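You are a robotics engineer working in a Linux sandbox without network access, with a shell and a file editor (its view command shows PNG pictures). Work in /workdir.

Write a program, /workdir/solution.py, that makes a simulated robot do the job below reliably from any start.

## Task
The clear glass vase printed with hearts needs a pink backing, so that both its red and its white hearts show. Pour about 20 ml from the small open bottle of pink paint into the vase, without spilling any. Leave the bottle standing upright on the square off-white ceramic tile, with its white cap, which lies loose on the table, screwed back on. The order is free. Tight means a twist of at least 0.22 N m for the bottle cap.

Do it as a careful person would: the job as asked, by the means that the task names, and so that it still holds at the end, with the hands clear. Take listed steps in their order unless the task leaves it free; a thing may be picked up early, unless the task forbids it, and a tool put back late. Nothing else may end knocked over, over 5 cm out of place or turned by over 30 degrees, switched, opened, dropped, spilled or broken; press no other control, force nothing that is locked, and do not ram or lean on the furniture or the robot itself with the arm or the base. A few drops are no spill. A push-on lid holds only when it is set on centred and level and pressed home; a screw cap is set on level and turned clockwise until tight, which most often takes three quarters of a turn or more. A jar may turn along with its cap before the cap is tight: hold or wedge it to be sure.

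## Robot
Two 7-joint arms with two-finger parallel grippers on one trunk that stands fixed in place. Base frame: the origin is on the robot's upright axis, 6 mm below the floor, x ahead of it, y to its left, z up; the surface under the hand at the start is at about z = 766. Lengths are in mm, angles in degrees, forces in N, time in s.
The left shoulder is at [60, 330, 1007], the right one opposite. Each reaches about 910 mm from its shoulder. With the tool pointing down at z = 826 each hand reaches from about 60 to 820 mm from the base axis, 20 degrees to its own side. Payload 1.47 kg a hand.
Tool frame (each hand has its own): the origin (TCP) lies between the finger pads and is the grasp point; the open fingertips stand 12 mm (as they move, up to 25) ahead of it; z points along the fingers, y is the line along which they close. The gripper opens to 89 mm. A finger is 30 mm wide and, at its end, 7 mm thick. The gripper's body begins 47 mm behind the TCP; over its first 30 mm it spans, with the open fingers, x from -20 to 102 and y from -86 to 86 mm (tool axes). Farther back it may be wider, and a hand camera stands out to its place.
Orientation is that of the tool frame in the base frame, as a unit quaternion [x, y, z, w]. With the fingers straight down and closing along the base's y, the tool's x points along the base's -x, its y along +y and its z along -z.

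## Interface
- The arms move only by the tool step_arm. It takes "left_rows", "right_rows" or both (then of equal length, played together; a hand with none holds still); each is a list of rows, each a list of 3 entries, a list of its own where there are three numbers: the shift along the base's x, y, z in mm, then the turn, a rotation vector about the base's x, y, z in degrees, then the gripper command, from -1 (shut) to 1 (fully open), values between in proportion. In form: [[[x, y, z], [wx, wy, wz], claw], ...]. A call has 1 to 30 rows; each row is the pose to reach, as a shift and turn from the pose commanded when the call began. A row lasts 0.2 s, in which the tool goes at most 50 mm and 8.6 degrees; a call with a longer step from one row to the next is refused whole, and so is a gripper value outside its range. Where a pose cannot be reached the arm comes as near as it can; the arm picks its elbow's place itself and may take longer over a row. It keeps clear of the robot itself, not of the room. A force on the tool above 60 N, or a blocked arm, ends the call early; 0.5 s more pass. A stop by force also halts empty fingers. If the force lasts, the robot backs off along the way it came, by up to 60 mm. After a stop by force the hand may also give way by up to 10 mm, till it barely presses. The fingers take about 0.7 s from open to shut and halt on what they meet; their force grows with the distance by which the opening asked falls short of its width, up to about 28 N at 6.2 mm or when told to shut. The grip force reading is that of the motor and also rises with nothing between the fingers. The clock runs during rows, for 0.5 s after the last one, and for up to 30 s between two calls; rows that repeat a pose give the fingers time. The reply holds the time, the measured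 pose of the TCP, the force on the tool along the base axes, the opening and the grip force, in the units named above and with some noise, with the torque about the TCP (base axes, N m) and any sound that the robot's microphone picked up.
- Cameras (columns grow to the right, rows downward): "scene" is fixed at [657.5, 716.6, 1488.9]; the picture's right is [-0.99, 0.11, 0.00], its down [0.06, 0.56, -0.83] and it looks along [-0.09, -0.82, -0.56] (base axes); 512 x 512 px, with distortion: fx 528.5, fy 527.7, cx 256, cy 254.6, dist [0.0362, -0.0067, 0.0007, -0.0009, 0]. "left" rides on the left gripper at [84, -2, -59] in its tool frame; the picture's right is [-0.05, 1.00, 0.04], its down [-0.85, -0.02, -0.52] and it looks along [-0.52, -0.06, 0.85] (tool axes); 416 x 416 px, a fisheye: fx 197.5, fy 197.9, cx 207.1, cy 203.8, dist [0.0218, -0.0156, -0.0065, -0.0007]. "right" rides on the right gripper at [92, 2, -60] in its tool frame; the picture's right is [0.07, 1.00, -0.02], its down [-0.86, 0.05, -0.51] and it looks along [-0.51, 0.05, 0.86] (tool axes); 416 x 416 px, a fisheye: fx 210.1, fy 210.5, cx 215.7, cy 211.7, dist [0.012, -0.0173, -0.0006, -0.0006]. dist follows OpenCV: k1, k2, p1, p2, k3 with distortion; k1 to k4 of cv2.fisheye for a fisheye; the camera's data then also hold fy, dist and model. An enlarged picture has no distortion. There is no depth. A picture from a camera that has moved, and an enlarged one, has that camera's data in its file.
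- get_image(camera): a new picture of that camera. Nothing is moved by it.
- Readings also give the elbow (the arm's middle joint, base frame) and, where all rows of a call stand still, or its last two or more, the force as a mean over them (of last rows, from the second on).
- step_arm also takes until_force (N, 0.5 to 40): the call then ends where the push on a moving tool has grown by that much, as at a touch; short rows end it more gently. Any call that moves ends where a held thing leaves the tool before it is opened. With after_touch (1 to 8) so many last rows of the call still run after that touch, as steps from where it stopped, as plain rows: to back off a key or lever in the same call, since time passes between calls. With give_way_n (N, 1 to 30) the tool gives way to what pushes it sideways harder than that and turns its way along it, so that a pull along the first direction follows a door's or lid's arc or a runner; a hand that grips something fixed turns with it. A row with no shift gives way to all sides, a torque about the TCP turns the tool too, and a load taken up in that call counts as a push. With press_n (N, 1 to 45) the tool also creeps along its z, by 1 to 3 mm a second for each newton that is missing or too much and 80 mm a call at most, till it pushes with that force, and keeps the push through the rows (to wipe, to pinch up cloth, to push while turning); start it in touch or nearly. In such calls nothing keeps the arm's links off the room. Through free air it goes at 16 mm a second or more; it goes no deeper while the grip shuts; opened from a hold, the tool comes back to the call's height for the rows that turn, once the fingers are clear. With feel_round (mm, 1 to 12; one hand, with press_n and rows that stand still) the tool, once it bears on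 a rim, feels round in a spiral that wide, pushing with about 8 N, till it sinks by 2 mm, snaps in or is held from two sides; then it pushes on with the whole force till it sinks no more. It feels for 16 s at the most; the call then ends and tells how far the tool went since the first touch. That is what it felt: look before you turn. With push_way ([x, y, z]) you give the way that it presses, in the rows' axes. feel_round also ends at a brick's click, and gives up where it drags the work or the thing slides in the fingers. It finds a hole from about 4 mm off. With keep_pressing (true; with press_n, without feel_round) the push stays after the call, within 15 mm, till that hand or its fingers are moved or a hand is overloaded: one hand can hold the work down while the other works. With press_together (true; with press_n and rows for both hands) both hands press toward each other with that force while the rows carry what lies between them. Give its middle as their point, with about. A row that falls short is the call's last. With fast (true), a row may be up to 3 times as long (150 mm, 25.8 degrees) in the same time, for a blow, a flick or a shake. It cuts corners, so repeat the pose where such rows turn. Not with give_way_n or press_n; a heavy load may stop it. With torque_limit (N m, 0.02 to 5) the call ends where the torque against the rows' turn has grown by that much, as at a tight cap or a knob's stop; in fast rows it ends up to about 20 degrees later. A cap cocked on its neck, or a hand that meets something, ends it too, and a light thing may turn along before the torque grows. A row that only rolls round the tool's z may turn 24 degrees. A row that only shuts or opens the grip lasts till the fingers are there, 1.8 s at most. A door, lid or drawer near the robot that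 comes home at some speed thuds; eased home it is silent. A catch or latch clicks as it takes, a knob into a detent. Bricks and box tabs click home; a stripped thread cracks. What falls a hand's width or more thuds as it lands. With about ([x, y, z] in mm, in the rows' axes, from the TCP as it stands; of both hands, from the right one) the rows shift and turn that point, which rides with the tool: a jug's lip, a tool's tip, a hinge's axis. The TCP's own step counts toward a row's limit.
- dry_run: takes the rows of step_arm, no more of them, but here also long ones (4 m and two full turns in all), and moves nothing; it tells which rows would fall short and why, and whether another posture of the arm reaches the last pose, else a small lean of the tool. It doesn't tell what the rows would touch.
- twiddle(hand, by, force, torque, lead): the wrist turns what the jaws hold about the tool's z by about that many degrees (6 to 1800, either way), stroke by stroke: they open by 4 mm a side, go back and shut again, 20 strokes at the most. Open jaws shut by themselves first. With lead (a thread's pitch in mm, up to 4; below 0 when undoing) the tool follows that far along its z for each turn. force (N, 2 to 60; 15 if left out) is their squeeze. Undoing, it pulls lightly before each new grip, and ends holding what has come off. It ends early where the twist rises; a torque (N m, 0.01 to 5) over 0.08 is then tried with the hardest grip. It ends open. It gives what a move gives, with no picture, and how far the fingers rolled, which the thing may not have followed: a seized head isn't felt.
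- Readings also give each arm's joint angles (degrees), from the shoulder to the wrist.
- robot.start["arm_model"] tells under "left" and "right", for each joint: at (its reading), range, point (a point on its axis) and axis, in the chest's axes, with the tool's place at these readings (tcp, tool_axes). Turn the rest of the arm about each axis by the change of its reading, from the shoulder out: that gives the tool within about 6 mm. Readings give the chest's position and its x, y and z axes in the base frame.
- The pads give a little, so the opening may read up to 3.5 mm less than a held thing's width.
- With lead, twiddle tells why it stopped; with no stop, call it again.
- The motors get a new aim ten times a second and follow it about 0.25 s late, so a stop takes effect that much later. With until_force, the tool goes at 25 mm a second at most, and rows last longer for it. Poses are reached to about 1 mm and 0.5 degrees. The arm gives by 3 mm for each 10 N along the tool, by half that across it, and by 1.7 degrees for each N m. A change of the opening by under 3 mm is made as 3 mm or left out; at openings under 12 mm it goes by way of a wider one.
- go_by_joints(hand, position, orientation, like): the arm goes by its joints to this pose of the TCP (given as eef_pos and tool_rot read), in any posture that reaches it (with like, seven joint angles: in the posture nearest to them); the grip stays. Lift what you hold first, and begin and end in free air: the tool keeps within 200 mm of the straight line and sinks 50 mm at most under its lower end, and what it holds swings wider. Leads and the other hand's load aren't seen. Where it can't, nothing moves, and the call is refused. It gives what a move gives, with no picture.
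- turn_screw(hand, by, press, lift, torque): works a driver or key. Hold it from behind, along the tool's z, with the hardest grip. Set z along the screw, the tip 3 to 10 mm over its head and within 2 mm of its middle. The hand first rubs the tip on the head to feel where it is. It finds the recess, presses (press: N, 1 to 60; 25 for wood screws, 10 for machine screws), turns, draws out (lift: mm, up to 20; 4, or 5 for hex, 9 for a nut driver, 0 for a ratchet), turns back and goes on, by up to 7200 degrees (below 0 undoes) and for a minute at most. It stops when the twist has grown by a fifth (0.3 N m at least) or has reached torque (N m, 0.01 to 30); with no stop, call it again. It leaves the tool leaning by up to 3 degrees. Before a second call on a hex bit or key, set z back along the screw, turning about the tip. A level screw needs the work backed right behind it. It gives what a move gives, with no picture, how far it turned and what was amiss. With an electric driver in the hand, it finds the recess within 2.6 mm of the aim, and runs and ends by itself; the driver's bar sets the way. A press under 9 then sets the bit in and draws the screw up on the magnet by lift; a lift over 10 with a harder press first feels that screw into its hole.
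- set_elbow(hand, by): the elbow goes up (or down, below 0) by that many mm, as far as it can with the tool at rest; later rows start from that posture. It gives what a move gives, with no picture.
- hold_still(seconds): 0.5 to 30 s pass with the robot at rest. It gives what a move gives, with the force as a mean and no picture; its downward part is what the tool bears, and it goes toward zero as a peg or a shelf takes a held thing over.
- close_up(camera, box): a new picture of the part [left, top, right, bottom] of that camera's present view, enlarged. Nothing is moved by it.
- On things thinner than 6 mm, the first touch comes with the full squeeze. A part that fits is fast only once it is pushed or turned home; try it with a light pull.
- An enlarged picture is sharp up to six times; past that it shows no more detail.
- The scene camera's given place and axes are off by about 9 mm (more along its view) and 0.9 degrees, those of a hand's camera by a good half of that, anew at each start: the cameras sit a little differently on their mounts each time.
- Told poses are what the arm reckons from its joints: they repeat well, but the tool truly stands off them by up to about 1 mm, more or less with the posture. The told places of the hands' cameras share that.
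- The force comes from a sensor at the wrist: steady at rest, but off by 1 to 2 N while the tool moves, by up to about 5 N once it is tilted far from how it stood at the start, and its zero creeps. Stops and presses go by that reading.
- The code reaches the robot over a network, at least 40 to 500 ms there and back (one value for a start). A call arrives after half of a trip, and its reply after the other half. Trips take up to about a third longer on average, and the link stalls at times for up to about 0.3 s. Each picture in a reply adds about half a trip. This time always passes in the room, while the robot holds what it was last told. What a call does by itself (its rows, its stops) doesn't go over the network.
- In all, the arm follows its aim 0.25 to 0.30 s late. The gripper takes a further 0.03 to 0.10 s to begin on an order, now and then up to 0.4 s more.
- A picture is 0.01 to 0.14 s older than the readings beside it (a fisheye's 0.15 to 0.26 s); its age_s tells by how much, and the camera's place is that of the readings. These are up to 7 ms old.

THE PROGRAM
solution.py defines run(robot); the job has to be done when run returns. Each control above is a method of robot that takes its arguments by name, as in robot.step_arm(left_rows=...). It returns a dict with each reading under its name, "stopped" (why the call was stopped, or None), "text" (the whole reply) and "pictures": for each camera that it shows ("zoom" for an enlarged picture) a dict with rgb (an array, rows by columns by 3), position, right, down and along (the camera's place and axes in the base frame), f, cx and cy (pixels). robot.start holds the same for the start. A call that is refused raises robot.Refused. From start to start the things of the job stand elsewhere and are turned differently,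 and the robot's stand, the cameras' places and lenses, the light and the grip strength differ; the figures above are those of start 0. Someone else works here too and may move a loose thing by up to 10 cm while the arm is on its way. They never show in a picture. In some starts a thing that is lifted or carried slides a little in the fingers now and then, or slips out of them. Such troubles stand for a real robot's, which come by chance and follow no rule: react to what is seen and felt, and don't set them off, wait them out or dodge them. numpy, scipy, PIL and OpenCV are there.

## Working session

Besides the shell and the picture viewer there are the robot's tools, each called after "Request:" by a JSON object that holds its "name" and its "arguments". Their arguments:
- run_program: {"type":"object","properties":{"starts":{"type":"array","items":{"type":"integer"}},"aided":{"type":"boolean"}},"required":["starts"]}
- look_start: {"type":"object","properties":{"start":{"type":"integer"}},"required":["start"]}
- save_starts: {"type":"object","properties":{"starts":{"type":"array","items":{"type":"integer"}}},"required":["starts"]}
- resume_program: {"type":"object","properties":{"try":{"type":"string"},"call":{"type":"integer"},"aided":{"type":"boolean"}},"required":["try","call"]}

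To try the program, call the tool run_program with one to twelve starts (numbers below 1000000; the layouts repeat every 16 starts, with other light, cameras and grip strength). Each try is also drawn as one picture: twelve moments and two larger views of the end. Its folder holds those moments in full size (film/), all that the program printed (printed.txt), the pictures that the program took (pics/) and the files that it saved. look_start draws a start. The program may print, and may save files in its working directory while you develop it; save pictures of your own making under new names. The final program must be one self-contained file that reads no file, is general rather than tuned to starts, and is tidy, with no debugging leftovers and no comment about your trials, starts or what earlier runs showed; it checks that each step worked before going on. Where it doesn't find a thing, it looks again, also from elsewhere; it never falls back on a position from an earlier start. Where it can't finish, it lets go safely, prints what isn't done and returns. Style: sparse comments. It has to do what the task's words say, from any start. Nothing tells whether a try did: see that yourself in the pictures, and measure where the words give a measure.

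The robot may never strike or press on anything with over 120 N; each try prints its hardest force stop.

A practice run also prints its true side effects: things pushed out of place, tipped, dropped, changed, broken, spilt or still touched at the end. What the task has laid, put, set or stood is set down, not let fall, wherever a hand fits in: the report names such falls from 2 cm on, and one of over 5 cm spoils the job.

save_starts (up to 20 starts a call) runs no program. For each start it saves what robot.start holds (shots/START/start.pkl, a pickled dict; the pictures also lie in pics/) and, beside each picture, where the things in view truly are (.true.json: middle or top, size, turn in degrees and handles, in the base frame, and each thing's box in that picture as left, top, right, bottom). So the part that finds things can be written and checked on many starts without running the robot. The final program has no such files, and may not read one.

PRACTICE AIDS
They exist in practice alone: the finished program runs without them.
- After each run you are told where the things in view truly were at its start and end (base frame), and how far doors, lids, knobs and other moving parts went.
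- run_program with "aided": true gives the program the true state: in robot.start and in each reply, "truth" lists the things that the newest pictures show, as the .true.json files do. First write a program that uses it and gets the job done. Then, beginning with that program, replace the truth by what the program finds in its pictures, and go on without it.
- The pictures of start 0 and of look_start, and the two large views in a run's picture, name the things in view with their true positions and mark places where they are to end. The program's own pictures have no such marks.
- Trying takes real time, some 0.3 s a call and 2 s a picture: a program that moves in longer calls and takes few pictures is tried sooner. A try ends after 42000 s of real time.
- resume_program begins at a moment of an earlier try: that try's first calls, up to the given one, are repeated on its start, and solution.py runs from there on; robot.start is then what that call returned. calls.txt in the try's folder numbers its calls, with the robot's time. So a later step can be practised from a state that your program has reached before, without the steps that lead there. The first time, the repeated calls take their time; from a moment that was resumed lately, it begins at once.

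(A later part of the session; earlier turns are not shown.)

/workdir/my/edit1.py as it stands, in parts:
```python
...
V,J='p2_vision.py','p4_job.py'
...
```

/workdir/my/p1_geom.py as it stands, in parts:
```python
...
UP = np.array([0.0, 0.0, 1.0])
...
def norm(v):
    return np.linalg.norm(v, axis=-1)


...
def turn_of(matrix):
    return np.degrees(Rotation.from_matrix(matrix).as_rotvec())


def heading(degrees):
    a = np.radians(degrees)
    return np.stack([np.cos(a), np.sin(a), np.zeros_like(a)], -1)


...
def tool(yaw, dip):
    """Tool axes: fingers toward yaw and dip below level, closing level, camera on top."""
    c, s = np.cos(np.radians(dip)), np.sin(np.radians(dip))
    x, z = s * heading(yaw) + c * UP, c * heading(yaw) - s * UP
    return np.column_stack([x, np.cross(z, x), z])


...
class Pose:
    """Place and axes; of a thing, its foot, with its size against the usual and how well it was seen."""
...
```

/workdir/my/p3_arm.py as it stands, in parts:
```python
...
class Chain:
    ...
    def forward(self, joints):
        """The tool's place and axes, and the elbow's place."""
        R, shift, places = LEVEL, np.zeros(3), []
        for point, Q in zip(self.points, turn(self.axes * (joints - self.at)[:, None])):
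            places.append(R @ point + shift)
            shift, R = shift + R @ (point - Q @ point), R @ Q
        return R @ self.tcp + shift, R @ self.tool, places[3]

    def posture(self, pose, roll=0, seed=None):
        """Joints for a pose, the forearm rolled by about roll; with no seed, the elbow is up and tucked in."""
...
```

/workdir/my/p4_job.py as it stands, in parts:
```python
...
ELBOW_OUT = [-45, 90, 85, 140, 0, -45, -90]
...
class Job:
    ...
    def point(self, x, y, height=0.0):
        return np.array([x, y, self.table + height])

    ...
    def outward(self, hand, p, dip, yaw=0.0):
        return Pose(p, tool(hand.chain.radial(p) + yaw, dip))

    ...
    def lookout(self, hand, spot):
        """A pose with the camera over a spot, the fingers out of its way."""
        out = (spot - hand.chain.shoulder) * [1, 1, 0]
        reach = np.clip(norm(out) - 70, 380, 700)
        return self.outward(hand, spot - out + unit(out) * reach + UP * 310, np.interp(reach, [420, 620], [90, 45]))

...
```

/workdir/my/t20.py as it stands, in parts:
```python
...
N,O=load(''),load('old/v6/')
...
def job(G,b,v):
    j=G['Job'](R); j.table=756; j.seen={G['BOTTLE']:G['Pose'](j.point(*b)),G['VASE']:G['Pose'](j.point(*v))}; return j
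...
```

```bash
cd /workdir/my && cat ../runs/030_start219/pics/146_zoom.json; echo; cat ../runs/030_start215/pics/14[0-9]_zoom.json | head -c 600; echo; cat > t24.py <<'E'
from t20 import *
globals().update({k:N[k] for k in 'Pose tool heading UP turn turn_of norm ELBOW_OUT'.split()})
j=job(N,(700,0),(900,-300)); j.table=762; r,l=j.right.chain,j.left.chain
def sig(ch,q):
    p,R,_=ch.forward(q); J=[]
    for i in range(7):
        d=np.zeros(7); d[i]=.01; p2,R2,_=ch.forward(q+d); J.append(np.r_[(p2-p)/5,turn_of(R2@R.T)]/.01)
    return np.linalg.svd(J)[1][-1]
def S(ch,P,roll=0,seed=None):
    q=ch.posture(P,roll,seed); return '%3d(%3d,%3d)%s'%(sig(ch,q)*1000,q[1],q[5],'!' if norm(ch.forward(q)[0]-P.p)>1 else ' ')
for m in ((575,-60),(620,5),(640,0),(660,0)):
    M=j.point(*m,200); print(m)
    for h in (35,52,70,127): print('  hand-over h',h,*[S(r,Pose(M+UP*h,tool(28,d))) for d in (15,22,30,35,40,45,50,65)])
    print('  cap',*[S(r,Pose(M+UP*h,tool(28,90))) for h in (95,115,150,165)],' back',*[S(r,Pose(M+UP*h,tool(28,65))) for h in (62,140)])
    print('  left',*[S(l,Pose(M+UP*9-heading(-62.)*s,tool(-62,d)),0,ELBOW_OUT) for s in (80,0) for d in (-10,0,10)], l.posture(Pose(M+UP*9,tool(-62,0)),0,ELBOW_OUT))
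at=lambda d,h:j.point(60,-330,h)+heading(20.)*d
D=(410,465,520,545,580,620,670,720,780)
print(D)
for name,yaw,dip,roll,hs in (('pick',-12,30,40,(52,122,222,252)),('pick0',0,30,40,(222,252)),('put40',-12,42,40,(252,)),('put45',-12,45,0,(260,)),('cap45',0,45,0,(226,)),('cap56',0,56,0,(226,)),('cap',0,90,0,(29,229)),('tile',0,65,0,(90,138,172,262)),('tile55',0,55,0,(138,172,262)),('pour',-12,30,40,(215,235))):
    for h in hs: print(name.ljust(6),'%3d'%h,*[S(r,Pose(at(d,h),tool(20+yaw,dip)),roll) for d in D])
print('look      ',*[S(r,j.lookout(j.right,at(d,0))) for d in D])
print('pourfar',*[S(r,Pose(at(d,225),tool(8,np.interp(d,[860,885],[30,15]))),40) for d in (800,840,860,875,890,900)])
print('left',S(l,Pose(j.point(640,330,340),tool(0,45))),S(l,j.outward(j.left,j.point(700,160,340),45)),*[S(l,j.outward(j.left,j.point(60,330,215)+heading(-20.)*d,50,-15)) for d in (480,520,560,600,650,750)])
E
python t24.py
```

```text
{"position": [584.1, -57.1, 1124.2], "right": [0.5333, -0.8432, 0.0695], "down": [-0.7749, -0.5198, -0.3599], "along": [0.3395, 0.138, -0.9304], "f": 496.5, "cx": 241.2, "cy": -76.0, "age_s": 0.236}
{"position": [540.9, -6.7, 1052.5], "right": [-0.889, -0.4579, 0.0102], "down": [-0.2734, 0.5126, -0.814], "along": [0.3674, -0.7265, -0.5808], "f": 261.7, "cx": 248.5, "cy": 224.8, "age_s": 0.236}{"position": [478.7, -122.7, 1125.2], "right": [0.4676, -0.883, -0.04], "down": [-0.7449, -0.418, 0.5202], "along": [-0.4761, -0.2135, -0.8532], "f": 1115.9, "cx": 137.2, "cy": 829.0, "age_s": 0.192}
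(575, -60)
  hand-over h 35 295( 14,-53)  221(  9,-40)  125(  4,-26)   61(  2,-16)    8(  0, -7)   72(  0,  1)  140(  0,  9)  338(  4, 34) 
  hand-over h 52 274( 11,-50)  198(  6,-37)  100(  1,-22)   36(  0,-13)   30( -1, -4)   96( -1,  3)  162( -1, 12)  357(  3, 37) 
  hand-over h 70 252(  8,-47)  173(  3,-34)   76(  0,-19)   20( -2,-10)   58( -3, -1)  122( -3,  7)  187( -2, 15)  376(  2, 40) 
  hand-over h 127 180(  0,-36)  102( -4,-23)   50( -7, -9)   87( -7,  0)  143( -7,  8)  202( -7, 16)  261( -6, 24)  383(  0, 49) 
  cap 271( 21, 84)  251( 22, 88)  206( 24, 95)  180( 26, 98)   back 368(  2, 38)  377(  0, 51) 
  left 411(115,-22)  406( 95,-27)  412( 74,-26)  416(117,-24)  405( 95,-29)  407( 73,-28)  [-38.  96.  87. 129.  -4. -29. -93.]
(620, 5)
  hand-over h 35 290( 24,-46)  220( 19,-35)  140( 15,-21)  103( 14,-12)   99( 13, -4)  136( 12,  4)  194( 12, 13)  368( 17, 38) 
  hand-over h 52 271( 21,-44)  199( 17,-32)  119( 13,-18)   88( 12,-10)   99( 11, -1)  146( 11,  7)  207( 11, 15)  362( 16, 41) 
  hand-over h 70 251( 19,-41)  177( 15,-30)   98( 11,-16)   77( 10, -7)  104(  9,  1)  159(  9,  9)  222( 10, 18)  354( 16, 44) 
  hand-over h 127 182( 11,-33)  105(  9,-21)   56(  6, -7)   88(  5,  1)  148(  5, 10)  213(  6, 18)  279(  7, 27)  321( 15, 53) 
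  cap  24( 50,102)    0( 50,105)!   0( 48,106)!   0( 47,106)!  back 357( 16, 42)  312( 15, 55) 
  left 452(110, -9)  448( 94,-12)  451( 77,-12)  447(112,-12)  435( 95,-17)  436( 77,-16)  [-47.  95.  87. 126.  -3. -17. -93.]
(640, 0)
  hand-over h 35 289( 25,-45)  219( 21,-34)  142( 17,-20)  111( 16,-11)  114( 15, -3)  153( 14,  5)  210( 15, 14)  357( 20, 39) 
  hand-over h 52 270( 23,-43)  199( 19,-31)  123( 15,-18)   98( 14, -9)  114( 13,  0)  161( 13,  7)  222( 14, 16)  349( 19, 42) 
  hand-over h 70 250( 20,-40)  177( 16,-29)  103( 13,-15)   88( 12, -6)  119( 12,  1)  173( 12, 10)  237( 12, 19)  340( 19, 45) 
  hand-over h 127 183( 13,-32)  107( 10,-20)   63(  8, -6)  101(  7,  2)  160(  8, 10)  224(  8, 19)  290( 10, 27)  304( 18, 54) 
  cap   0( 53,102)!   0( 51,103)!   0( 48,104)!   0( 47,104)!  back 344( 19, 44)  294( 18, 56) 
  left 459(110, -7)  454( 94,-11)  456( 78,-11)  448(112,-10)  437( 95,-14)  438( 77,-14)  [-45.  95.  88. 122.  -2. -15. -93.]
(660, 0)
  hand-over h 35 286( 27,-43)  219( 23,-32)  148( 20,-19)  125( 18,-10)  134( 17, -2)  174( 17,  6)  231( 18, 15)  339( 23, 41) 
  hand-over h 52 268( 25,-41)  199( 21,-30)  131( 18,-16)  114( 17, -8)  135( 16,  0)  182( 16,  9)  242( 17, 17)  330( 23, 44) 
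  hand-over h 70 249( 23,-39)  179( 19,-27)  114( 16,-14)  107( 15, -5)  140( 14,  3)  193( 15, 11)  256( 16, 20)  320( 22, 46) 
  hand-over h 127 184( 16,-31)  113( 13,-19)   82( 11, -5)  119( 11,  2)  177( 11, 11)  241( 12, 20)  307( 13, 29)  281( 22, 56) 
  cap   0( 53,100)!   0( 52,101)!   0( 49,102)!   0( 48,102)!  back 325( 22, 45)  269( 22, 58) 
  left 462(110, -5)  460( 94, -9)  461( 78, -8)  450(111, -8)  440( 95,-12)  441( 78,-11)  [-43.  95.  88. 117.  -2. -12. -94.]
(410, 465, 520, 545, 580, 620, 670, 720, 780)
pick    52 299( 34,-79)  340( 34,-72)  356( 37,-65)  354( 38,-62)  345( 40,-58)  326( 43,-53)  290( 47,-46)  243( 52,-39)  172( 60,-26) 
pick   122 241( 10,-62)  276( 14,-57)  283( 20,-53)  281( 22,-51)  272( 26,-48)  256( 30,-44)  227( 36,-38)  190( 42,-30)  162( 52,-18) 
pick   222 148(-26,-26)  150( -9,-34)  153(  0,-34)  148(  3,-33)  139(  9,-30)  129( 15,-26)  125( 23,-21)  140( 32,-14)  179( 43, -5) 
pick   252 179(-36,-15)  131(-21,-21)  122( -4,-29)  121(  0,-29)  106(  5,-26)  100( 14,-20)  117( 22,-15)  147( 31, -9)  195( 42, -1) 
pick0  222 167(-27,-28)  156(-14,-31)  110( -6,-31)  145(  0,-30)  148( 12,-30)  176( 18,-29)  156( 23,-25)  137( 29,-19)  140( 37,-10) 
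pick0  252 158(-34,-19)  151(-20,-23)  115( -9,-24)   97( -6,-24)   94(  8,-24)  119( 12,-23)  111( 18,-19)  111( 25,-14)  143( 35, -5) 
put40  252 286(-43, 10)  234(-30,  4)  212(-22,  2)  144(  7,-30)  240( 20,  4)  221( 21,  5)  234( 26,  8)  270( 33, 12)  303( 44, 19) 
put45  260 334(-40, 13)  251(-27,  8)  183(-17,  7)  160(-14,  6)  101( -7,  8)  147( 11,  8)  200( 16, 11)  258( 24, 15)  312( 36, 21) 
cap45  226 228(-35,  5)  168(-21,  0)   93(-10, -1)   67( -5, -1)   60(  0,  0)   92(  7,  1)  152( 16,  4)  218( 24,  8)  303( 36, 15) 
cap56  226 347(-33, 22)  267(-20, 18)  214( -9, 17)  205( -4, 17)  208(  1, 18)  232(  8, 20)  284( 17, 23)  350( 27, 27)  269( 40, 35) 
cap     29 344(  7, 31)  391( 15, 34)  418( 23, 39)  401( 27, 41)  373( 33, 45)  331( 40, 50)  254( 51, 58)   77( 69, 73)    0( 77, 73)!
cap    229 458(-12, 66)  423( -1, 66)  381(  8, 68)  357( 13, 70)  319( 20, 73)  259( 30, 77)  124( 46, 88)    0( 60, 93)!   0( 61, 86)!
tile    90 123( -9,  4)  100(  0,  5)  141(  8,  7)  169( 12,  9)  211( 17, 12)  262( 23, 15)  330( 31, 20)  351( 40, 26)  244( 54, 36) 
tile   138 248(-18, 15)  195( -7, 14)  194(  1, 16)  209(  6, 17)  239( 11, 19)  284( 18, 22)  349( 27, 26)  337( 36, 32)  226( 50, 42) 
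tile   172 321(-24, 23)  260(-12, 21)  243( -1, 22)  249(  2, 22)  270(  8, 24)  308( 15, 27)  368( 24, 31)  325( 34, 36)  207( 49, 47) 
tile   262 450(-31, 41)  401(-19, 38)  367( -8, 37)  362( -4, 37)  367(  2, 38)  385(  9, 40)  341( 19, 44)  276( 30, 49)  103( 51, 63) 
tile55 138 157(-19, -1)   77( -8, -2)   54(  1,  0)   75(  5,  0)  114( 10,  2)  164( 17,  4)  228( 25,  9)  296( 33, 14)  319( 45, 22) 
tile55 172 233(-26,  7)  152(-13,  5)  109( -3,  5)  111(  0,  6)  134(  6,  7)  176( 13, 10)  238( 21, 13)  307( 30, 18)  306( 42, 26) 
tile55 262 393(-37, 28)  316(-24, 23)  259(-12, 21)  245( -7, 21)  241( -1, 22)  256(  5, 23)  299( 15, 26)  347( 24, 31)  254( 39, 39) 
pour   215 147(-23,-30)  160( -8,-36)  160(  0,-35)  156(  4,-34)  148( 10,-31)  138( 16,-28)  130( 24,-22)  140( 32,-15)  176( 44, -6) 
pour   235 159(-31,-21)  128(-15,-28)  140( -2,-32)  136(  1,-31)  124(  7,-28)  113( 14,-24)  119( 22,-18)  142( 31,-12)  186( 43, -4) 
look       454(-19, 80)  445(-16, 79)  422(-11, 71)  420(-10, 63)  419( -9, 52)  370( -7, 39)  233( -1, 21)  194(  6, 15)  242( 15, 18) 
pourfar 196( 47, -2)  223( 57,  5)  219( 62,  9)  169( 68,  0)  126( 76, -3)   92( 81,  1) 
left 220( -8, 18)  234(  7, 21)  181(-16, 12)  150( -9, 10)  154( -1, 13)  149(  9, 10)  217( 18, 12)  323( 34, 21) 
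```

```bash
cd /workdir/my && ls && md5sum p?_*.py old/v7/* && wc -l p?_*.py && cat mk.py ed.py
```

```text
a.png
b.png
c.png
capl.sh
dbg.py
e1.py
e2.py
e3.py
e4.py
e5.py
e6.py
ed.py
edit1.py
edit2.py
edit3.py
edit4.py
edit5.py
edit6.py
edit7.py
inhand.py
kin.py
lib0.py
logs.py
mk.py
mont.py
mounts.pkl
o.txt
o1.txt
old
p1_geom.py
p2_vision.py
p3_arm.py
p4_job.py
pud.py
pudshow.py
show.py
simpost.py
t1.py
t10.py
t11.py
t12.py
t13.py
t14.py
t15.py
t16.py
t17.py
t18.py
t19.py
t2.py
t20.py
t21.py
t22.py
t23.py
t24.py
t3.py
t4.py
t5.py
t6.py
t7.py
t8.py
t9.py
tr.py
util.py
vis.py
x1.py
x2.py
x3.py
x4.py
x5.py
y1.py
y2.py
565be5d4ee1931d2a3fb4bab74b89bab  p1_geom.py
46854a50f3804faca99a47a979a53fbb  p2_vision.py
a27f4c949c2d15fee7941d0ab8f8b32d  p3_arm.py
f8f0fe12a06063a20e6e4ec18721eb50  p4_job.py
565be5d4ee1931d2a3fb4bab74b89bab  old/v7/p1_geom.py
46854a50f3804faca99a47a979a53fbb  old/v7/p2_vision.py
a27f4c949c2d15fee7941d0ab8f8b32d  old/v7/p3_arm.py
f8f0fe12a06063a20e6e4ec18721eb50  old/v7/p4_job.py
253976e2e4c312e1a5235f0ee4b9e0a6  old/v7/solution.py
   92 p1_geom.py
  296 p2_vision.py
  170 p3_arm.py
  571 p4_job.py
 1129 total
import sys
s=''.join(open('/workdir/my/'+f).read() for f in('p1_geom.py','p2_vision.py','p3_arm.py','p4_job.py'))
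O={'log':'pass',
'dry':'''def meter(self):
        b = self.vase_floor(); self.tilt_to(56); puddle_area(b, self.vase_floor())
    Job.meter = meter''',
'dump':'''def dump(self):
        if self.bare_floor: puddle_area(self.bare_floor, self.vase_floor())
        h = self.right; self.left.swing(Pose(self.point(640, 330, 340), tool(0, 45)))
        P = Pose(self.spot(BOTTLE, 250), tool(self.bottle_yaw(), 30)); h.swing(P, 40); h.rise(-60)
        for r in (90, 170): h.move(Pose(P.p - UP * 60, P.R @ turn(-UP * r)))
        h.call("hold_still", seconds=6); raise StopIteration
    Job.pass_to_left = dump''',
}
O['all']=O['dump']+'\n    Job.pour = lambda self: (self.find(VASE, self.right), self.take_bottle(), dump(self))'
if len(sys.argv)>1:
    o=O[sys.argv[1]] if sys.argv[1] in O else open(sys.argv[1]).read().strip().replace('\n','\n    ')
    s+=open('/workdir/my/dbg.py').read().replace('OVERRIDES',o)
open('/workdir/solution.py','w').write(s); compile(s,'s','exec'); print(len(s.split('\n')),'lines')
import os; os.chdir('/workdir/my')
def sub(f,a,b,n=1):
    s=open(f).read(); assert s.count(a)>=1,(f,a); open(f,'w').write(s.replace(a,b) if n==0 else s.replace(a,b,n))
```

```bash
cd /workdir/my && cat p4_job.py
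```

```text
# ---------------------------------------------------------------- paint

AMOUNT = 20.0          # ml
PUDDLE_DEPTH = 0.43    # cm, while the paint spreads freely
LIP_DEPTH = 5.0        # mm that the paint stands over the lip as it stops running
VASE_FLOOR = 14.0
FLOOR_GRID = np.moveaxis(np.mgrid[-55:55:0.5, -55:55:0.5, :1][..., 0], 0, -1)


def paint_kept(tilt):
    """The ml that stay in the bottle at this tilt."""
    h, x = np.mgrid[1.75:BOTTLE.height:0.5, -16:16:0.2]
    r = np.interp(h, BOTTLE.h[1:-1], BOTTLE.r[1:-1]) - 1.05
    c, s = np.cos(np.radians(tilt)), np.sin(np.radians(tilt))
    level = max(height * c for height, _ in BOTTLE.rings) - BOTTLE.bore * s + LIP_DEPTH
    return 2 * np.sqrt(np.maximum(r * r - x * x, 0))[h * c - x * s < level].sum() * 0.5 * 0.2 / 1000


TILTS = np.arange(112.0, 40, -2)
KEPT = np.array([paint_kept(tilt) for tilt in TILTS])


def disc(size):
    return cv2.getStructuringElement(cv2.MORPH_ELLIPSE, (size, size))


def puddle_area(bare, now):
    """The square cm that have turned pink between two colour maps of the vase's floor."""
    red, blue, _ = np.subtract(now, bare)
    pinker = (red + 0.6 * blue) * (norm(FLOOR_GRID) < 43)
    paint = cv2.morphologyEx(np.uint8(pinker > max(0.1, 0.4 * np.quantile(pinker, 0.99))), cv2.MORPH_OPEN, disc(3))
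    paint = cv2.morphologyEx(cv2.morphologyEx(paint, cv2.MORPH_CLOSE, disc(21)), cv2.MORPH_OPEN, disc(15))
    blots, _ = cv2.findContours(paint, cv2.RETR_EXTERNAL, cv2.CHAIN_APPROX_SIMPLE)
    return max((cv2.contourArea(cv2.convexHull(blot)) for blot in blots), default=0) * 0.05 ** 2


# ---------------------------------------------------------------- the job

BOTTLE_GRIP = 52.0
GRIPPER_CORNERS = np.array([(x, side * y, z) for x in (-15, 15) for side in (-1, 1)
                            for y, z in ((27, 24), (30, -15), (65, -47))], float)
OPEN_GRIPPER = np.array([(x, y, z) for z, back, front, side in (
    (18, -13, 13, 44), (0, -15, 15, 47), (-25, -15, 15, 55), (-47, -20, 20, 78), (-77, -20, 20, 78),
    (-47, 40, 102, 25), (-90, 40, 102, 25), *((z, -42, 42, 52) for z in range(-100, -300, -35)))
    for x in np.linspace(back, front, 3) for y in np.linspace(-side, side, 7)])
ELBOW_OUT = [-45, 90, 85, 140, 0, -45, -90]
LEFT_YAW, RIGHT_YAW = -62, 28


class Job:
    def __init__(self, robot):
        readings = dict(robot.start)
        self.left, self.right = Hand(robot, "left", readings), Hand(robot, "right", readings)
        self.scene = Eye(robot, "scene")
        self.table, self.seen = 762.0, {}
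        self.bottle, self.bottle_size, self.sightings, self.bumped = BOTTLE, 1.0, [], ""
        self.roll, self.kept, self.fills, self.bare_floor = 0.0, 48.0, [], None

    def point(self, x, y, height=0.0):
        return np.array([x, y, self.table + height])

    def spot(self, shape, height=0.0):
        p = self.seen[shape.body].p
        return self.point(*p[:2], height + TILE.height * (shape.body in LYING and self.off_tile(p) < 0))

    def off_tile(self, p):
        tile = self.seen.get(TILE, Pose())
        return abs((p - tile.p) @ tile.R[:, :2]).max() - TILE.extent * tile.size / np.sqrt(2)

    def distance(self, shape):
        return norm((self.seen.get(shape, Pose()).p - self.right.chain.shoulder)[:2])

    def outward(self, hand, p, dip, yaw=0.0):
        return Pose(p, tool(hand.chain.radial(p) + yaw, dip))

    def left_aside(self):
        if self.left.load:
            self.left.move(Pose(self.point(640, 280, 240), tool(-25, 0)))
        else:
            self.left.swing(Pose(self.point(640, 330, 340), tool(0, 45)))

    # ------------------------------------------------------------ finding

    def survey(self):
        self.scene.adapt()
        for shape in (BOTTLE, VASE, CAP, TILE):
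            self.spy(shape, [self.scene])
        for hand, y in ((self.left, 160), (self.right, -120)):
            hand.open_to(89)
            for x in (700, 770, 630):
                hand.swing(self.outward(hand, self.point(x, y, 340), 45))
                if hand.eye.calibrate():
                    break
            else:
                raise Trouble(f"the {hand.name} camera does not show its fingers")

    def looks(self, shape, eyes, stances):
        """What is seen where the thing last was, then round that place, then all over the table."""
        areas = [(self.point(680, -60), 330)]
        if shape in self.seen:
            areas.insert(0, (self.spot(shape), 135))
            yield eyes[0].measure(shape, replace(self.seen[shape], p=self.spot(shape)), 35)
        for area, eye, stance in product(areas, eyes, stances):
            yield eye.search(stance, *area)

    def spy(self, shape, eyes, may_lie=False):
        """Note where the thing is. A small one has look-alikes, so it takes a good match to end the search."""
        best, (enough, reach) = Pose(), (0.85, 880) if shape in LYING else (0, 1000)
        for pose in filter(None, self.looks(shape, eyes, [shape, LYING[shape]] if may_lie else [shape])):
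            if pose.match > best.match and norm((pose.p - self.right.chain.shoulder)[:2]) < reach:
                best = self.seen[shape] = pose
            if best.match > enough:
                break
        return best.match > 0

    def lookout(self, hand, spot):
        """A pose with the camera over a spot, the fingers out of its way."""
        out = (spot - hand.chain.shoulder) * [1, 1, 0]
        reach = np.clip(norm(out) - 70, 380, 700)
        return self.outward(hand, spot - out + unit(out) * reach + UP * 310, np.interp(reach, [420, 620], [90, 45]))

    def beside(self, shape):
        """A pose for the left camera to one side of a thing that the right hand works at."""
        above, distance = self.spot(shape, 215), 280 if shape is TILE else 230
        places = [above + heading(self.right.chain.radial(above) + side) * (distance + more)
                  for side in np.arange(102.0, 20, -6) for more in range(0, 100, 10)]
        p = min(places, key=lambda p: max(abs(norm((p - self.left.chain.shoulder)[:2]) - 650), 170))
        return self.outward(self.left, p, 50, -15)

    def find(self, shape, hand):
        """The free hand looks for a thing, from several places if need be."""
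        other, y = (self.left, -130) if hand is self.right else (self.right, 220)
        poses = [self.lookout(hand, self.point(x, y + dy)) for x, dy in ((620, -50), (780, 0), (480, 0), (620, 80))]
        if shape in self.seen:
            poses.insert(0, self.lookout(hand, self.spot(shape)) if hand is self.right else self.beside(shape))
        for pose in poses:
            with suppress(Trouble):
                hand.swing(pose)
            if self.spy(shape, [hand.eye, other.eye, self.scene], shape in LYING):
                return
        raise Hopeless(f"the {shape.name} is not found")

    def find_upright(self, shape):
        """Find the bottle or the cap, see from above how it rests, and stand it up if it has fallen."""
        hand = self.right
        self.left_aside()
        for _ in range(6):
            self.find(shape, hand)
            hand.swing(self.lookout(hand, self.spot(shape)))
            if self.off_tile(self.spot(shape)) < 30:
                self.spy(TILE, [hand.eye])
            standing = hand.eye.measure(shape, Pose(self.spot(shape)), 25) or Pose()
            lying = standing.match < 0.88 and hand.eye.search(LYING[shape], self.spot(shape), 60)
            if lying and lying.match > standing.match:
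                across = hand.eye.measure(LYING[shape], lying @ Pose(R=turn(UP * 90)), 14) or lying
                self.tip_up(LYING[shape], max(lying, across, key=lambda pose: pose.match))
            elif shape is CAP and standing.match and hand.eye.sees_into(standing):
                self.tip_up(CAP, standing)
            else:
                return
        raise Hopeless(f"the {shape.name} does not come to stand")

    def confirm(self, shape, eye, doubt, least=0.72):
        pose = eye.measure(shape, replace(self.seen[shape.body], p=self.spot(shape)), doubt, least)
        if pose is None:
            raise Trouble(f"the {shape.name} is not where it was")
        self.seen[shape.body] = pose

    def level(self):
        """The table's height and the bottle's size, from how large it first looks from three heights."""
        eye, seen = (self.right.pose @ self.right.eye.place).p, self.seen[self.bottle]
        if len(self.sightings) < 3:
            above = eye[2] - seen.p[2]
            self.sightings.append((1, above / seen.size, self.table + above))
            rows = np.array([*self.sightings, (0, 150, 150)])
            self.table, self.bottle_size = np.linalg.lstsq(rows[:, :2], rows[:, 2], rcond=None)[0]
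        self.seen[self.bottle] = Pose(eye + (seen.p - eye) * self.bottle_size / seen.size, size=self.bottle_size)

    # ------------------------------------------------------------ taking and setting down

    def pick(self, shape, R, offset, roll=0):
        """Come down on a thing by stages, looking at each, then take and lift it."""
        hand = self.right
        hand.open_to(66)
        hand.swing(Pose(self.spot(shape, 170) + offset, R), roll)
        for height, doubt in ((70, 35), (0, 12), (None, 6)):
            self.confirm(shape, hand.eye, doubt)
            if shape is self.bottle:
                self.level()
            if height is not None:
                goal = Pose(self.spot(shape, height) + offset, R)
                hand.move(Pose(np.r_[goal.p[:2], hand.pose.p[2]], R))
                self.bumped = hand.follow(hand.line(goal, 10) + [goal], until_force=6)
                hand.arrive(goal, self.bumped)
        hand.shut_on(shape.body, self.seen[shape.body] @ shape.inner)
        stopped = hand.follow(hand.line(Pose(UP * 60) @ hand.pose, 5))
        if stopped or hand.see_load() > (6 if shape is shape.body else 15):
            self.let_go(65)
            raise Trouble(f"the {shape.name} slid in the fingers")
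        hand.rise(140, 15)
        hand.see_load()

    def room(self, p, R):
        """The gap between the vase and the open gripper at this place."""
        points = OPEN_GRIPPER @ R.T + p - self.seen.get(VASE, Pose()).p
        return np.maximum(norm(points[:, :2]) - VASE.radius, points[:, 2] - VASE.height).min()

    def side_room(self, yaw):
        return self.room(self.spot(self.bottle, BOTTLE_GRIP), tool(yaw, 30))

    def bottle_yaw(self):
        best = self.right.chain.radial(self.spot(self.bottle)) - 12
        return best + max(np.arange(-20, 29, 4), key=lambda off: min(self.side_room(best + off), 18) - 0.1 * abs(off))

    def take_bottle(self):
        self.find_upright(self.bottle)
        self.spy(VASE, [self.right.eye])
        if self.side_room(self.bottle_yaw()) < (22 if self.bumped else 8):
            self.move_clear(self.bottle, self.spot(self.bottle) - self.spot(VASE))
        elif self.bumped:
            self.move_clear(self.bottle, self.clear_spot(self.bottle) - self.spot(self.bottle))
        yaw, toward_tips = self.bottle_yaw(), np.clip(self.distance(VASE) - 880, 3, 12)
        self.pick(self.bottle, tool(yaw, 30), UP * BOTTLE_GRIP - heading(yaw) * toward_tips, 40)

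    def steep_grasp(self, shape, free_side):
        """Axes and offset within reach and clear of the vase; best from above, the camera on the free side."""
        chain, spot, yaw = self.right.chain, self.spot(shape), bearing(free_side)

        def merit(grasp):
            R, offset = grasp
            clear = np.interp(self.room(spot + offset, R), [-40, 8, 20], [-130, 8, 20])
            wrist_out = max(chain.shoulder[1] + 70 - (spot - 290 * R[:, 2])[1], 0)
            return clear - 0.3 * wrist_out - 0.04 * norm(turn_of(R @ tool(yaw, 100).T))

        axes = [tool(yaw + off, dip) for off in range(0, 360, 15) for dip in range(100, 44, -11)]
        grasps = [(R, UP * 0.6 * shape.height - R[:, 2] * 17 + heading(yaw) * 4) for R in axes]
        for R, offset in sorted(grasps, key=merit, reverse=True):
            if chain.reaches(Pose(spot + offset + UP * 215, R)):
                return R, offset
        raise Hopeless(f"the {shape.name} is out of reach")

    def move_clear(self, shape, free_side):
        """Lift a thing out of an awkward place, and stand it where there is room."""
        self.pick(shape, *self.steep_grasp(shape, free_side))
        self.seen[shape] = Pose(self.clear_spot(shape))
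        self.put_back()

    def set_down(self, foot):
        hand = self.right
        for height in (70, 30, 20):
            hand.see_load()
            hand.move(hand.holding(foot + UP * height, hand.pose.R), 12)
        self.let_go(34)

    def let_go(self, depth):
        """Lower the right hand's load till it stands, and leave it there."""
        hand, shape = self.right, self.right.load
        if not hand.touch_down(depth):
            raise Trouble(f"the {shape.name} met nothing to stand on")
        self.seen[shape] = Pose(hand.held.p, size=hand.grip.size)
        hand.open_to(60)
        hand.rise(70, 10)
        hand.rise(110)

    def put_back(self):
        hand, foot = self.right, self.spot(self.right.load)
        dip = angle(hand.grip.axis) - 90
        yaw = hand.chain.radial(foot) if hand.load is CAP else self.bottle_yaw()
        self.left_aside()
        hand.swing(hand.holding(foot + UP * 200, tool(yaw, dip)), 40 * (dip < 45))
        self.set_down(foot)

    def clear_spot(self, body):
        """A place within easy reach, as far as can be from the other things."""
        others = [shape for shape in (VASE, TILE, CAP) if shape in self.seen and shape is not body]
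        places = self.point(*self.right.chain.shoulder[:2]) + heading(np.arange(18.0, 46, 3)) * 545
        return max(places, key=lambda p: min([60] + [norm(p - self.spot(shape)) - shape.extent for shape in others]))

    def tip_up(self, shape, pose):
        """Give a fallen thing a quarter turn, its far end upward. One that lies awkwardly is only laid straight."""
        print(f"The {shape.body.name} has fallen over.")
        hand, place, yaw = self.right, self.clear_spot(shape.body), bearing(pose.R[:, 0])
        out, radial = (pose.p - hand.chain.shoulder) * [1, 1, 0], hand.chain.radial(place)
        if shape.body is CAP and out @ heading(yaw) < 0:
            yaw += 180
        self.seen[shape.body] = replace(pose, R=turn(UP * yaw))
        if self.bumped:
            take, put = tool(yaw + 180, 90), tool(radial - 150, 90)
        elif norm(out + heading(yaw) * 100) > 690:
            take, put = tool(yaw, 90), tool(radial, 90)
        else:
            take, put = tool(yaw, 110), tool(radial, 30)
        self.pick(shape, take, UP * 12.5 - take[:, 2] * 17)
        hand.swing(Pose(place + UP * 200, put))
        hand.see_load()
        lowest = min(hand.held.p[2], hand.held.at(shape.body.height)[2], hand.pose.p[2] - 25)
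        hand.rise(self.table + 25 - lowest, 12)
        self.let_go(40)

    # ------------------------------------------------------------ from hand to hand

    def meeting_place(self):
        return self.point(575, -60, 200)

    def offer(self):
        """The left hand holds the bottle upright at the meeting place."""
        for _ in range(3):
            self.left.move(self.left.holding(self.meeting_place(), tool(LEFT_YAW, 0)))
            if self.left.see_load(0) < 3:
                return
        raise Trouble("the bottle keeps sliding in the left hand")

    def pass_to_left(self):
        left, right, R = self.left, self.right, tool(LEFT_YAW, 0)
        left.swing(Pose(self.point(600, 130, 230), tool(-45, 0)), seed=ELBOW_OUT)
        left.open_to(62)
        right.swing(right.holding(self.meeting_place(), tool(RIGHT_YAW, 30)))
        for short in (80, 4):
            if right.see_load() > 2:
                right.move(right.holding(self.meeting_place(), tool(RIGHT_YAW, 30)), 8)
            left.move(Pose(right.held.at(9) - R[:, 2] * short, R), 15)
        left.shut_on(self.bottle, right.held)
        right.open_to(58)
        right.rise(75)
        left.see_load()

    def pass_to_right(self):
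        left, right, R = self.left, self.right, tool(RIGHT_YAW, 65)
        right.open_to(58)
        above = Pose(self.meeting_place() + UP * 140, R)
        (right.move if norm(right.pose.p - above.p) < 60 else right.swing)(above)
        self.offer()
        right.move(Pose(left.held.at(min(left.grip_height + 53, self.bottle.height + 4)), R), 12, until_force=8)
        right.shut_on(self.bottle, left.held)
        left.open_to(62)
        self.withdraw_left()

    def withdraw_left(self):
        self.left.move(self.left.pose @ Pose(-UP * 70))
        self.left.move(Pose(self.point(600, 300, 300), tool(-25, 20)))
        self.left.open_to(89)

    def bottle_into(self, hand):
        """Get the bottle into this hand, from wherever it is."""
        if self.right.load is CAP:
            self.put_back()
        if hand.load:
            return
        if hand is self.left:
            self.bottle_into(self.right)
            self.pass_to_left()
        elif self.left.load:
            self.pass_to_right()
        else:
            self.take_bottle()

    # ------------------------------------------------------------ pouring

    def pouring_axes(self, roll):
        dip = np.interp(self.distance(VASE), [860, 885], [30, 15])
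        return tool(self.right.chain.radial(self.spot(VASE)) - 12, dip) @ turn(-UP * roll)

    def pouring_pose(self, roll):
        """The hand rolled this far, the bottle's mouth over the vase and all clear of the rim."""
        grip, vase, R = self.right.grip, self.seen[VASE], self.pouring_axes(roll)
        mouth = grip.at(BOTTLE.height)
        short = max(self.distance(VASE) - 900 - mouth[2], 0)
        if short > 26:
            raise Trouble("the vase is out of reach")
        lowest = min((GRIPPER_CORNERS @ R[2]).min(), grip.p @ R[2] - BOTTLE.radius)
        p = vase.p - heading(self.right.chain.radial(vase.p)) * short - R @ mouth
        return Pose(np.r_[p[:2], vase.at(VASE.height)[2] + np.interp(roll, [0, 65], [35, 12]) - lowest], R)

    def tilt_to(self, tilt):
        hand, rolls = self.right, np.arange(0, 151.0, 3)
        roll = np.interp(tilt, [angle(self.pouring_axes(r) @ hand.grip.axis) for r in rolls], rolls)
        poses = [self.pouring_pose(r) for r in np.linspace(self.roll, roll, int(abs(roll - self.roll) / 4) + 2)]
        self.roll = roll
        hand.arrive(poses[-1], hand.follow(hand.line(poses[1], 10) + poses[2:]))

    def check_pouring_grip(self):
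        self.right.see_load(3)
        if self.right.grip.at(BOTTLE.height)[0] < 19:
            raise Trouble("the bottle has slid too far to pour past the fingers")

    def vase_floor(self):
        middle = self.seen[VASE].at(VASE_FLOOR)
        view = self.left.eye.look_at(middle, 52)
        return [sample(plane, view.project(middle + FLOOR_GRID)) for plane in view.colour]

    def pour(self):
        hand = self.right
        self.left_aside()
        if hand.load:
            self.put_back()
        self.find(VASE, hand)
        self.take_bottle()
        for _ in range(4):
            expected = self.spot(VASE)
            hand.swing(self.pouring_pose(0), 40)
            self.find(VASE, self.left)
            if norm(self.spot(VASE) - expected) < 25:
                break
            self.left_aside()
        self.confirm(VASE, self.left.eye, 25)
        self.check_pouring_grip()
        try:
            for tilt in (25, 50):
                self.tilt_to(tilt)
                self.check_pouring_grip()
            self.confirm(VASE, self.left.eye, 8)
            self.meter()
        finally:
            if hand.load:
                self.tilt_to(min(angle(hand.held.axis), 50))
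                hand.call("hold_still", seconds=2)
                self.tilt_to(0)
            self.roll = 0.0

    def meter(self):
        """Tilt by steps. The growing puddle tells how full the bottle was, and so how far to go."""
        if not self.fills:
            self.bare_floor = self.vase_floor()
        while True:
            goal = max(np.median(self.fills) - AMOUNT, KEPT[1]) if self.fills else 0.6 * AMOUNT
            if self.kept < goal + 0.4:
                break
            self.kept = max(self.kept - 4, goal)
            self.tilt_to(np.interp(self.kept, KEPT * self.bottle_size ** 3, TILTS))
            self.right.call("hold_still", seconds=2.5)
            area = puddle_area(self.bare_floor, self.vase_floor())
            if 5 < area < 45:
                self.fills.append(self.kept + area * PUDDLE_DEPTH)
            self.check_pouring_grip()
        if not self.fills or np.median(self.fills) - self.kept < 0.85 * AMOUNT:
            raise Hopeless("too little paint is seen in the vase")

    # ------------------------------------------------------------ capping

    def bring_cap(self):
        right = self.right
        self.find_upright(CAP)
        if self.distance(CAP) > 670:
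            self.move_clear(CAP, heading(right.chain.radial(self.spot(CAP))))
        elif self.bumped:
            self.move_clear(CAP, self.clear_spot(CAP) - self.spot(CAP))
        self.pick(CAP, tool(right.chain.radial(self.spot(CAP)), 90), UP * 29)
        right.swing(Pose(self.meeting_place() + UP * 150, tool(RIGHT_YAW, 90)))

    def cap_over(self, point):
        right, R = self.right, tool(RIGHT_YAW, 90)
        right.see_load(1)
        if norm(right.grip.at(12)[:2]) > 4 or angle(right.grip.axis, -UP) > 5 or right.grip.p[2] > 40:
            raise Trouble("the cap has slid in the fingers")
        right.move(Pose(point - R @ right.grip.p, R), 8)

    def seat_cap(self):
        """Lower the cap on the neck. True if it has sunk past the rim onto the thread."""
        right = self.right
        self.offer()
        if self.left.grip_height > 30:
            raise Trouble("the bottle has slid too deep into the left hand")
        bottle = self.left.held
        self.cap_over(bottle.at(BOTTLE.height + 30))
        view = right.eye.look_at([bottle.at(20), bottle.at(BOTTLE.height)], 24)
        seen = fit(BOTTLE, [view], bottle, [3, 3, 1], tilt=1.5)
        mouth = (seen if seen.match > 0.6 else bottle).at(BOTTLE.height)
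        self.cap_over(mouth + UP * 6)
        if not right.touch_down(24):
            return False
        if right.held.p[2] > mouth[2] - 5:
            right.follow([right.pose] * 5, press_n=6, feel_round=5)
        return right.held.p[2] < mouth[2] - 5

    def screw_cap(self):
        """True if the cap has come tight; one that jams early is cocked, and is taken off again."""
        right, turned = self.right, 0
        right.load = None
        for _ in range(2):
            stopped = right.call("twiddle", hand="right", by=900, force=25, torque=0.28, lead=2.5)
            turned += abs(right.readings["fingers rolled"])
            if stopped:
                break
        if "torque" not in stopped:
            raise Trouble("the cap does not come tight")
        if turned < 240:
            right.call("twiddle", hand="right", by=-(turned + 360), force=25, lead=-2.5)
            right.shut_on(CAP, right.held)
        return turned >= 240

    def close_bottle(self):
        left, right = self.left, self.right
        if left.load and left.grip_height > 30:
            self.bottle_into(right)
        self.bottle_into(left)
        self.bring_cap()
        for _ in range(3):
            if self.seat_cap() and self.screw_cap():
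                break
            right.rise(40, 8)
        else:
            raise Trouble("the cap does not go onto the neck")
        right.open_to(50)
        right.rise(45)
        self.seen[CAPPED] = self.seen[BOTTLE]
        self.bottle = left.load = CAPPED
        left.see_load()

    # ------------------------------------------------------------ standing it on the tile

    def stand_on_tile(self):
        left, right = self.left, self.right
        self.bottle_into(right)
        self.find(TILE, left)
        R = tool(right.chain.radial(self.spot(TILE)), 65)
        right.swing(right.holding(self.spot(TILE, 200), R))
        for height in (200, 110, 76):
            right.see_load()
            right.move(right.holding(self.spot(TILE, height), R))
            self.confirm(TILE, left.eye, 20, 0.6)
        self.set_down(self.spot(TILE, TILE.height))
        self.confirm(TILE, left.eye, 20, 0.6)
        if not any(eye.measure(self.bottle, self.seen[self.bottle], 15, 0.65) for eye in (right.eye, left.eye)):
            raise Trouble("the bottle is not seen upright on the tile")

    def empty_hands(self):
        if self.left.load:
            self.bottle_into(self.right)
        if self.right.load:
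            self.put_back()

    # ------------------------------------------------------------ running

    def back_off(self):
        left, right = self.left, self.right
        if not right.load:
            right.open_to(60)
        if not left.load and norm(left.pose.p - self.meeting_place()) < 100:
            left.open_to(62)
            self.withdraw_left()
        clear = self.meeting_place()[2] + 150 if left.load else self.table + 225
        if right.follow(right.line(Pose(UP * max(clear - right.pose.p[2], 0)) @ right.pose, 12)):
            raise Trouble("the right hand cannot rise")

    def persist(self, step):
        for attempt in range(7):
            try:
                if attempt:
                    self.back_off()
                step()
                return True
            except Trouble as trouble:
                print(f"Trouble: {trouble}.")
                if isinstance(trouble, Hopeless):
                    break
        with suppress(Trouble):
            self.back_off()
        return False


def run(robot):
    job = Job(robot)
    steps = {"the paint is not poured in full": job.pour, "the cap is not screwed on": job.close_bottle,
             "the bottle does not stand on the tile": job.stand_on_tile}
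    ready = job.persist(job.survey)
    undone = [failure for failure, step in steps.items() if not (ready and job.persist(step))]
    if not job.persist(job.empty_hands):
        undone.append("a hand still holds its load, for want of a safe place")
    print("Not done: " + "; ".join(undone) + "." if undone else "Done.")
```

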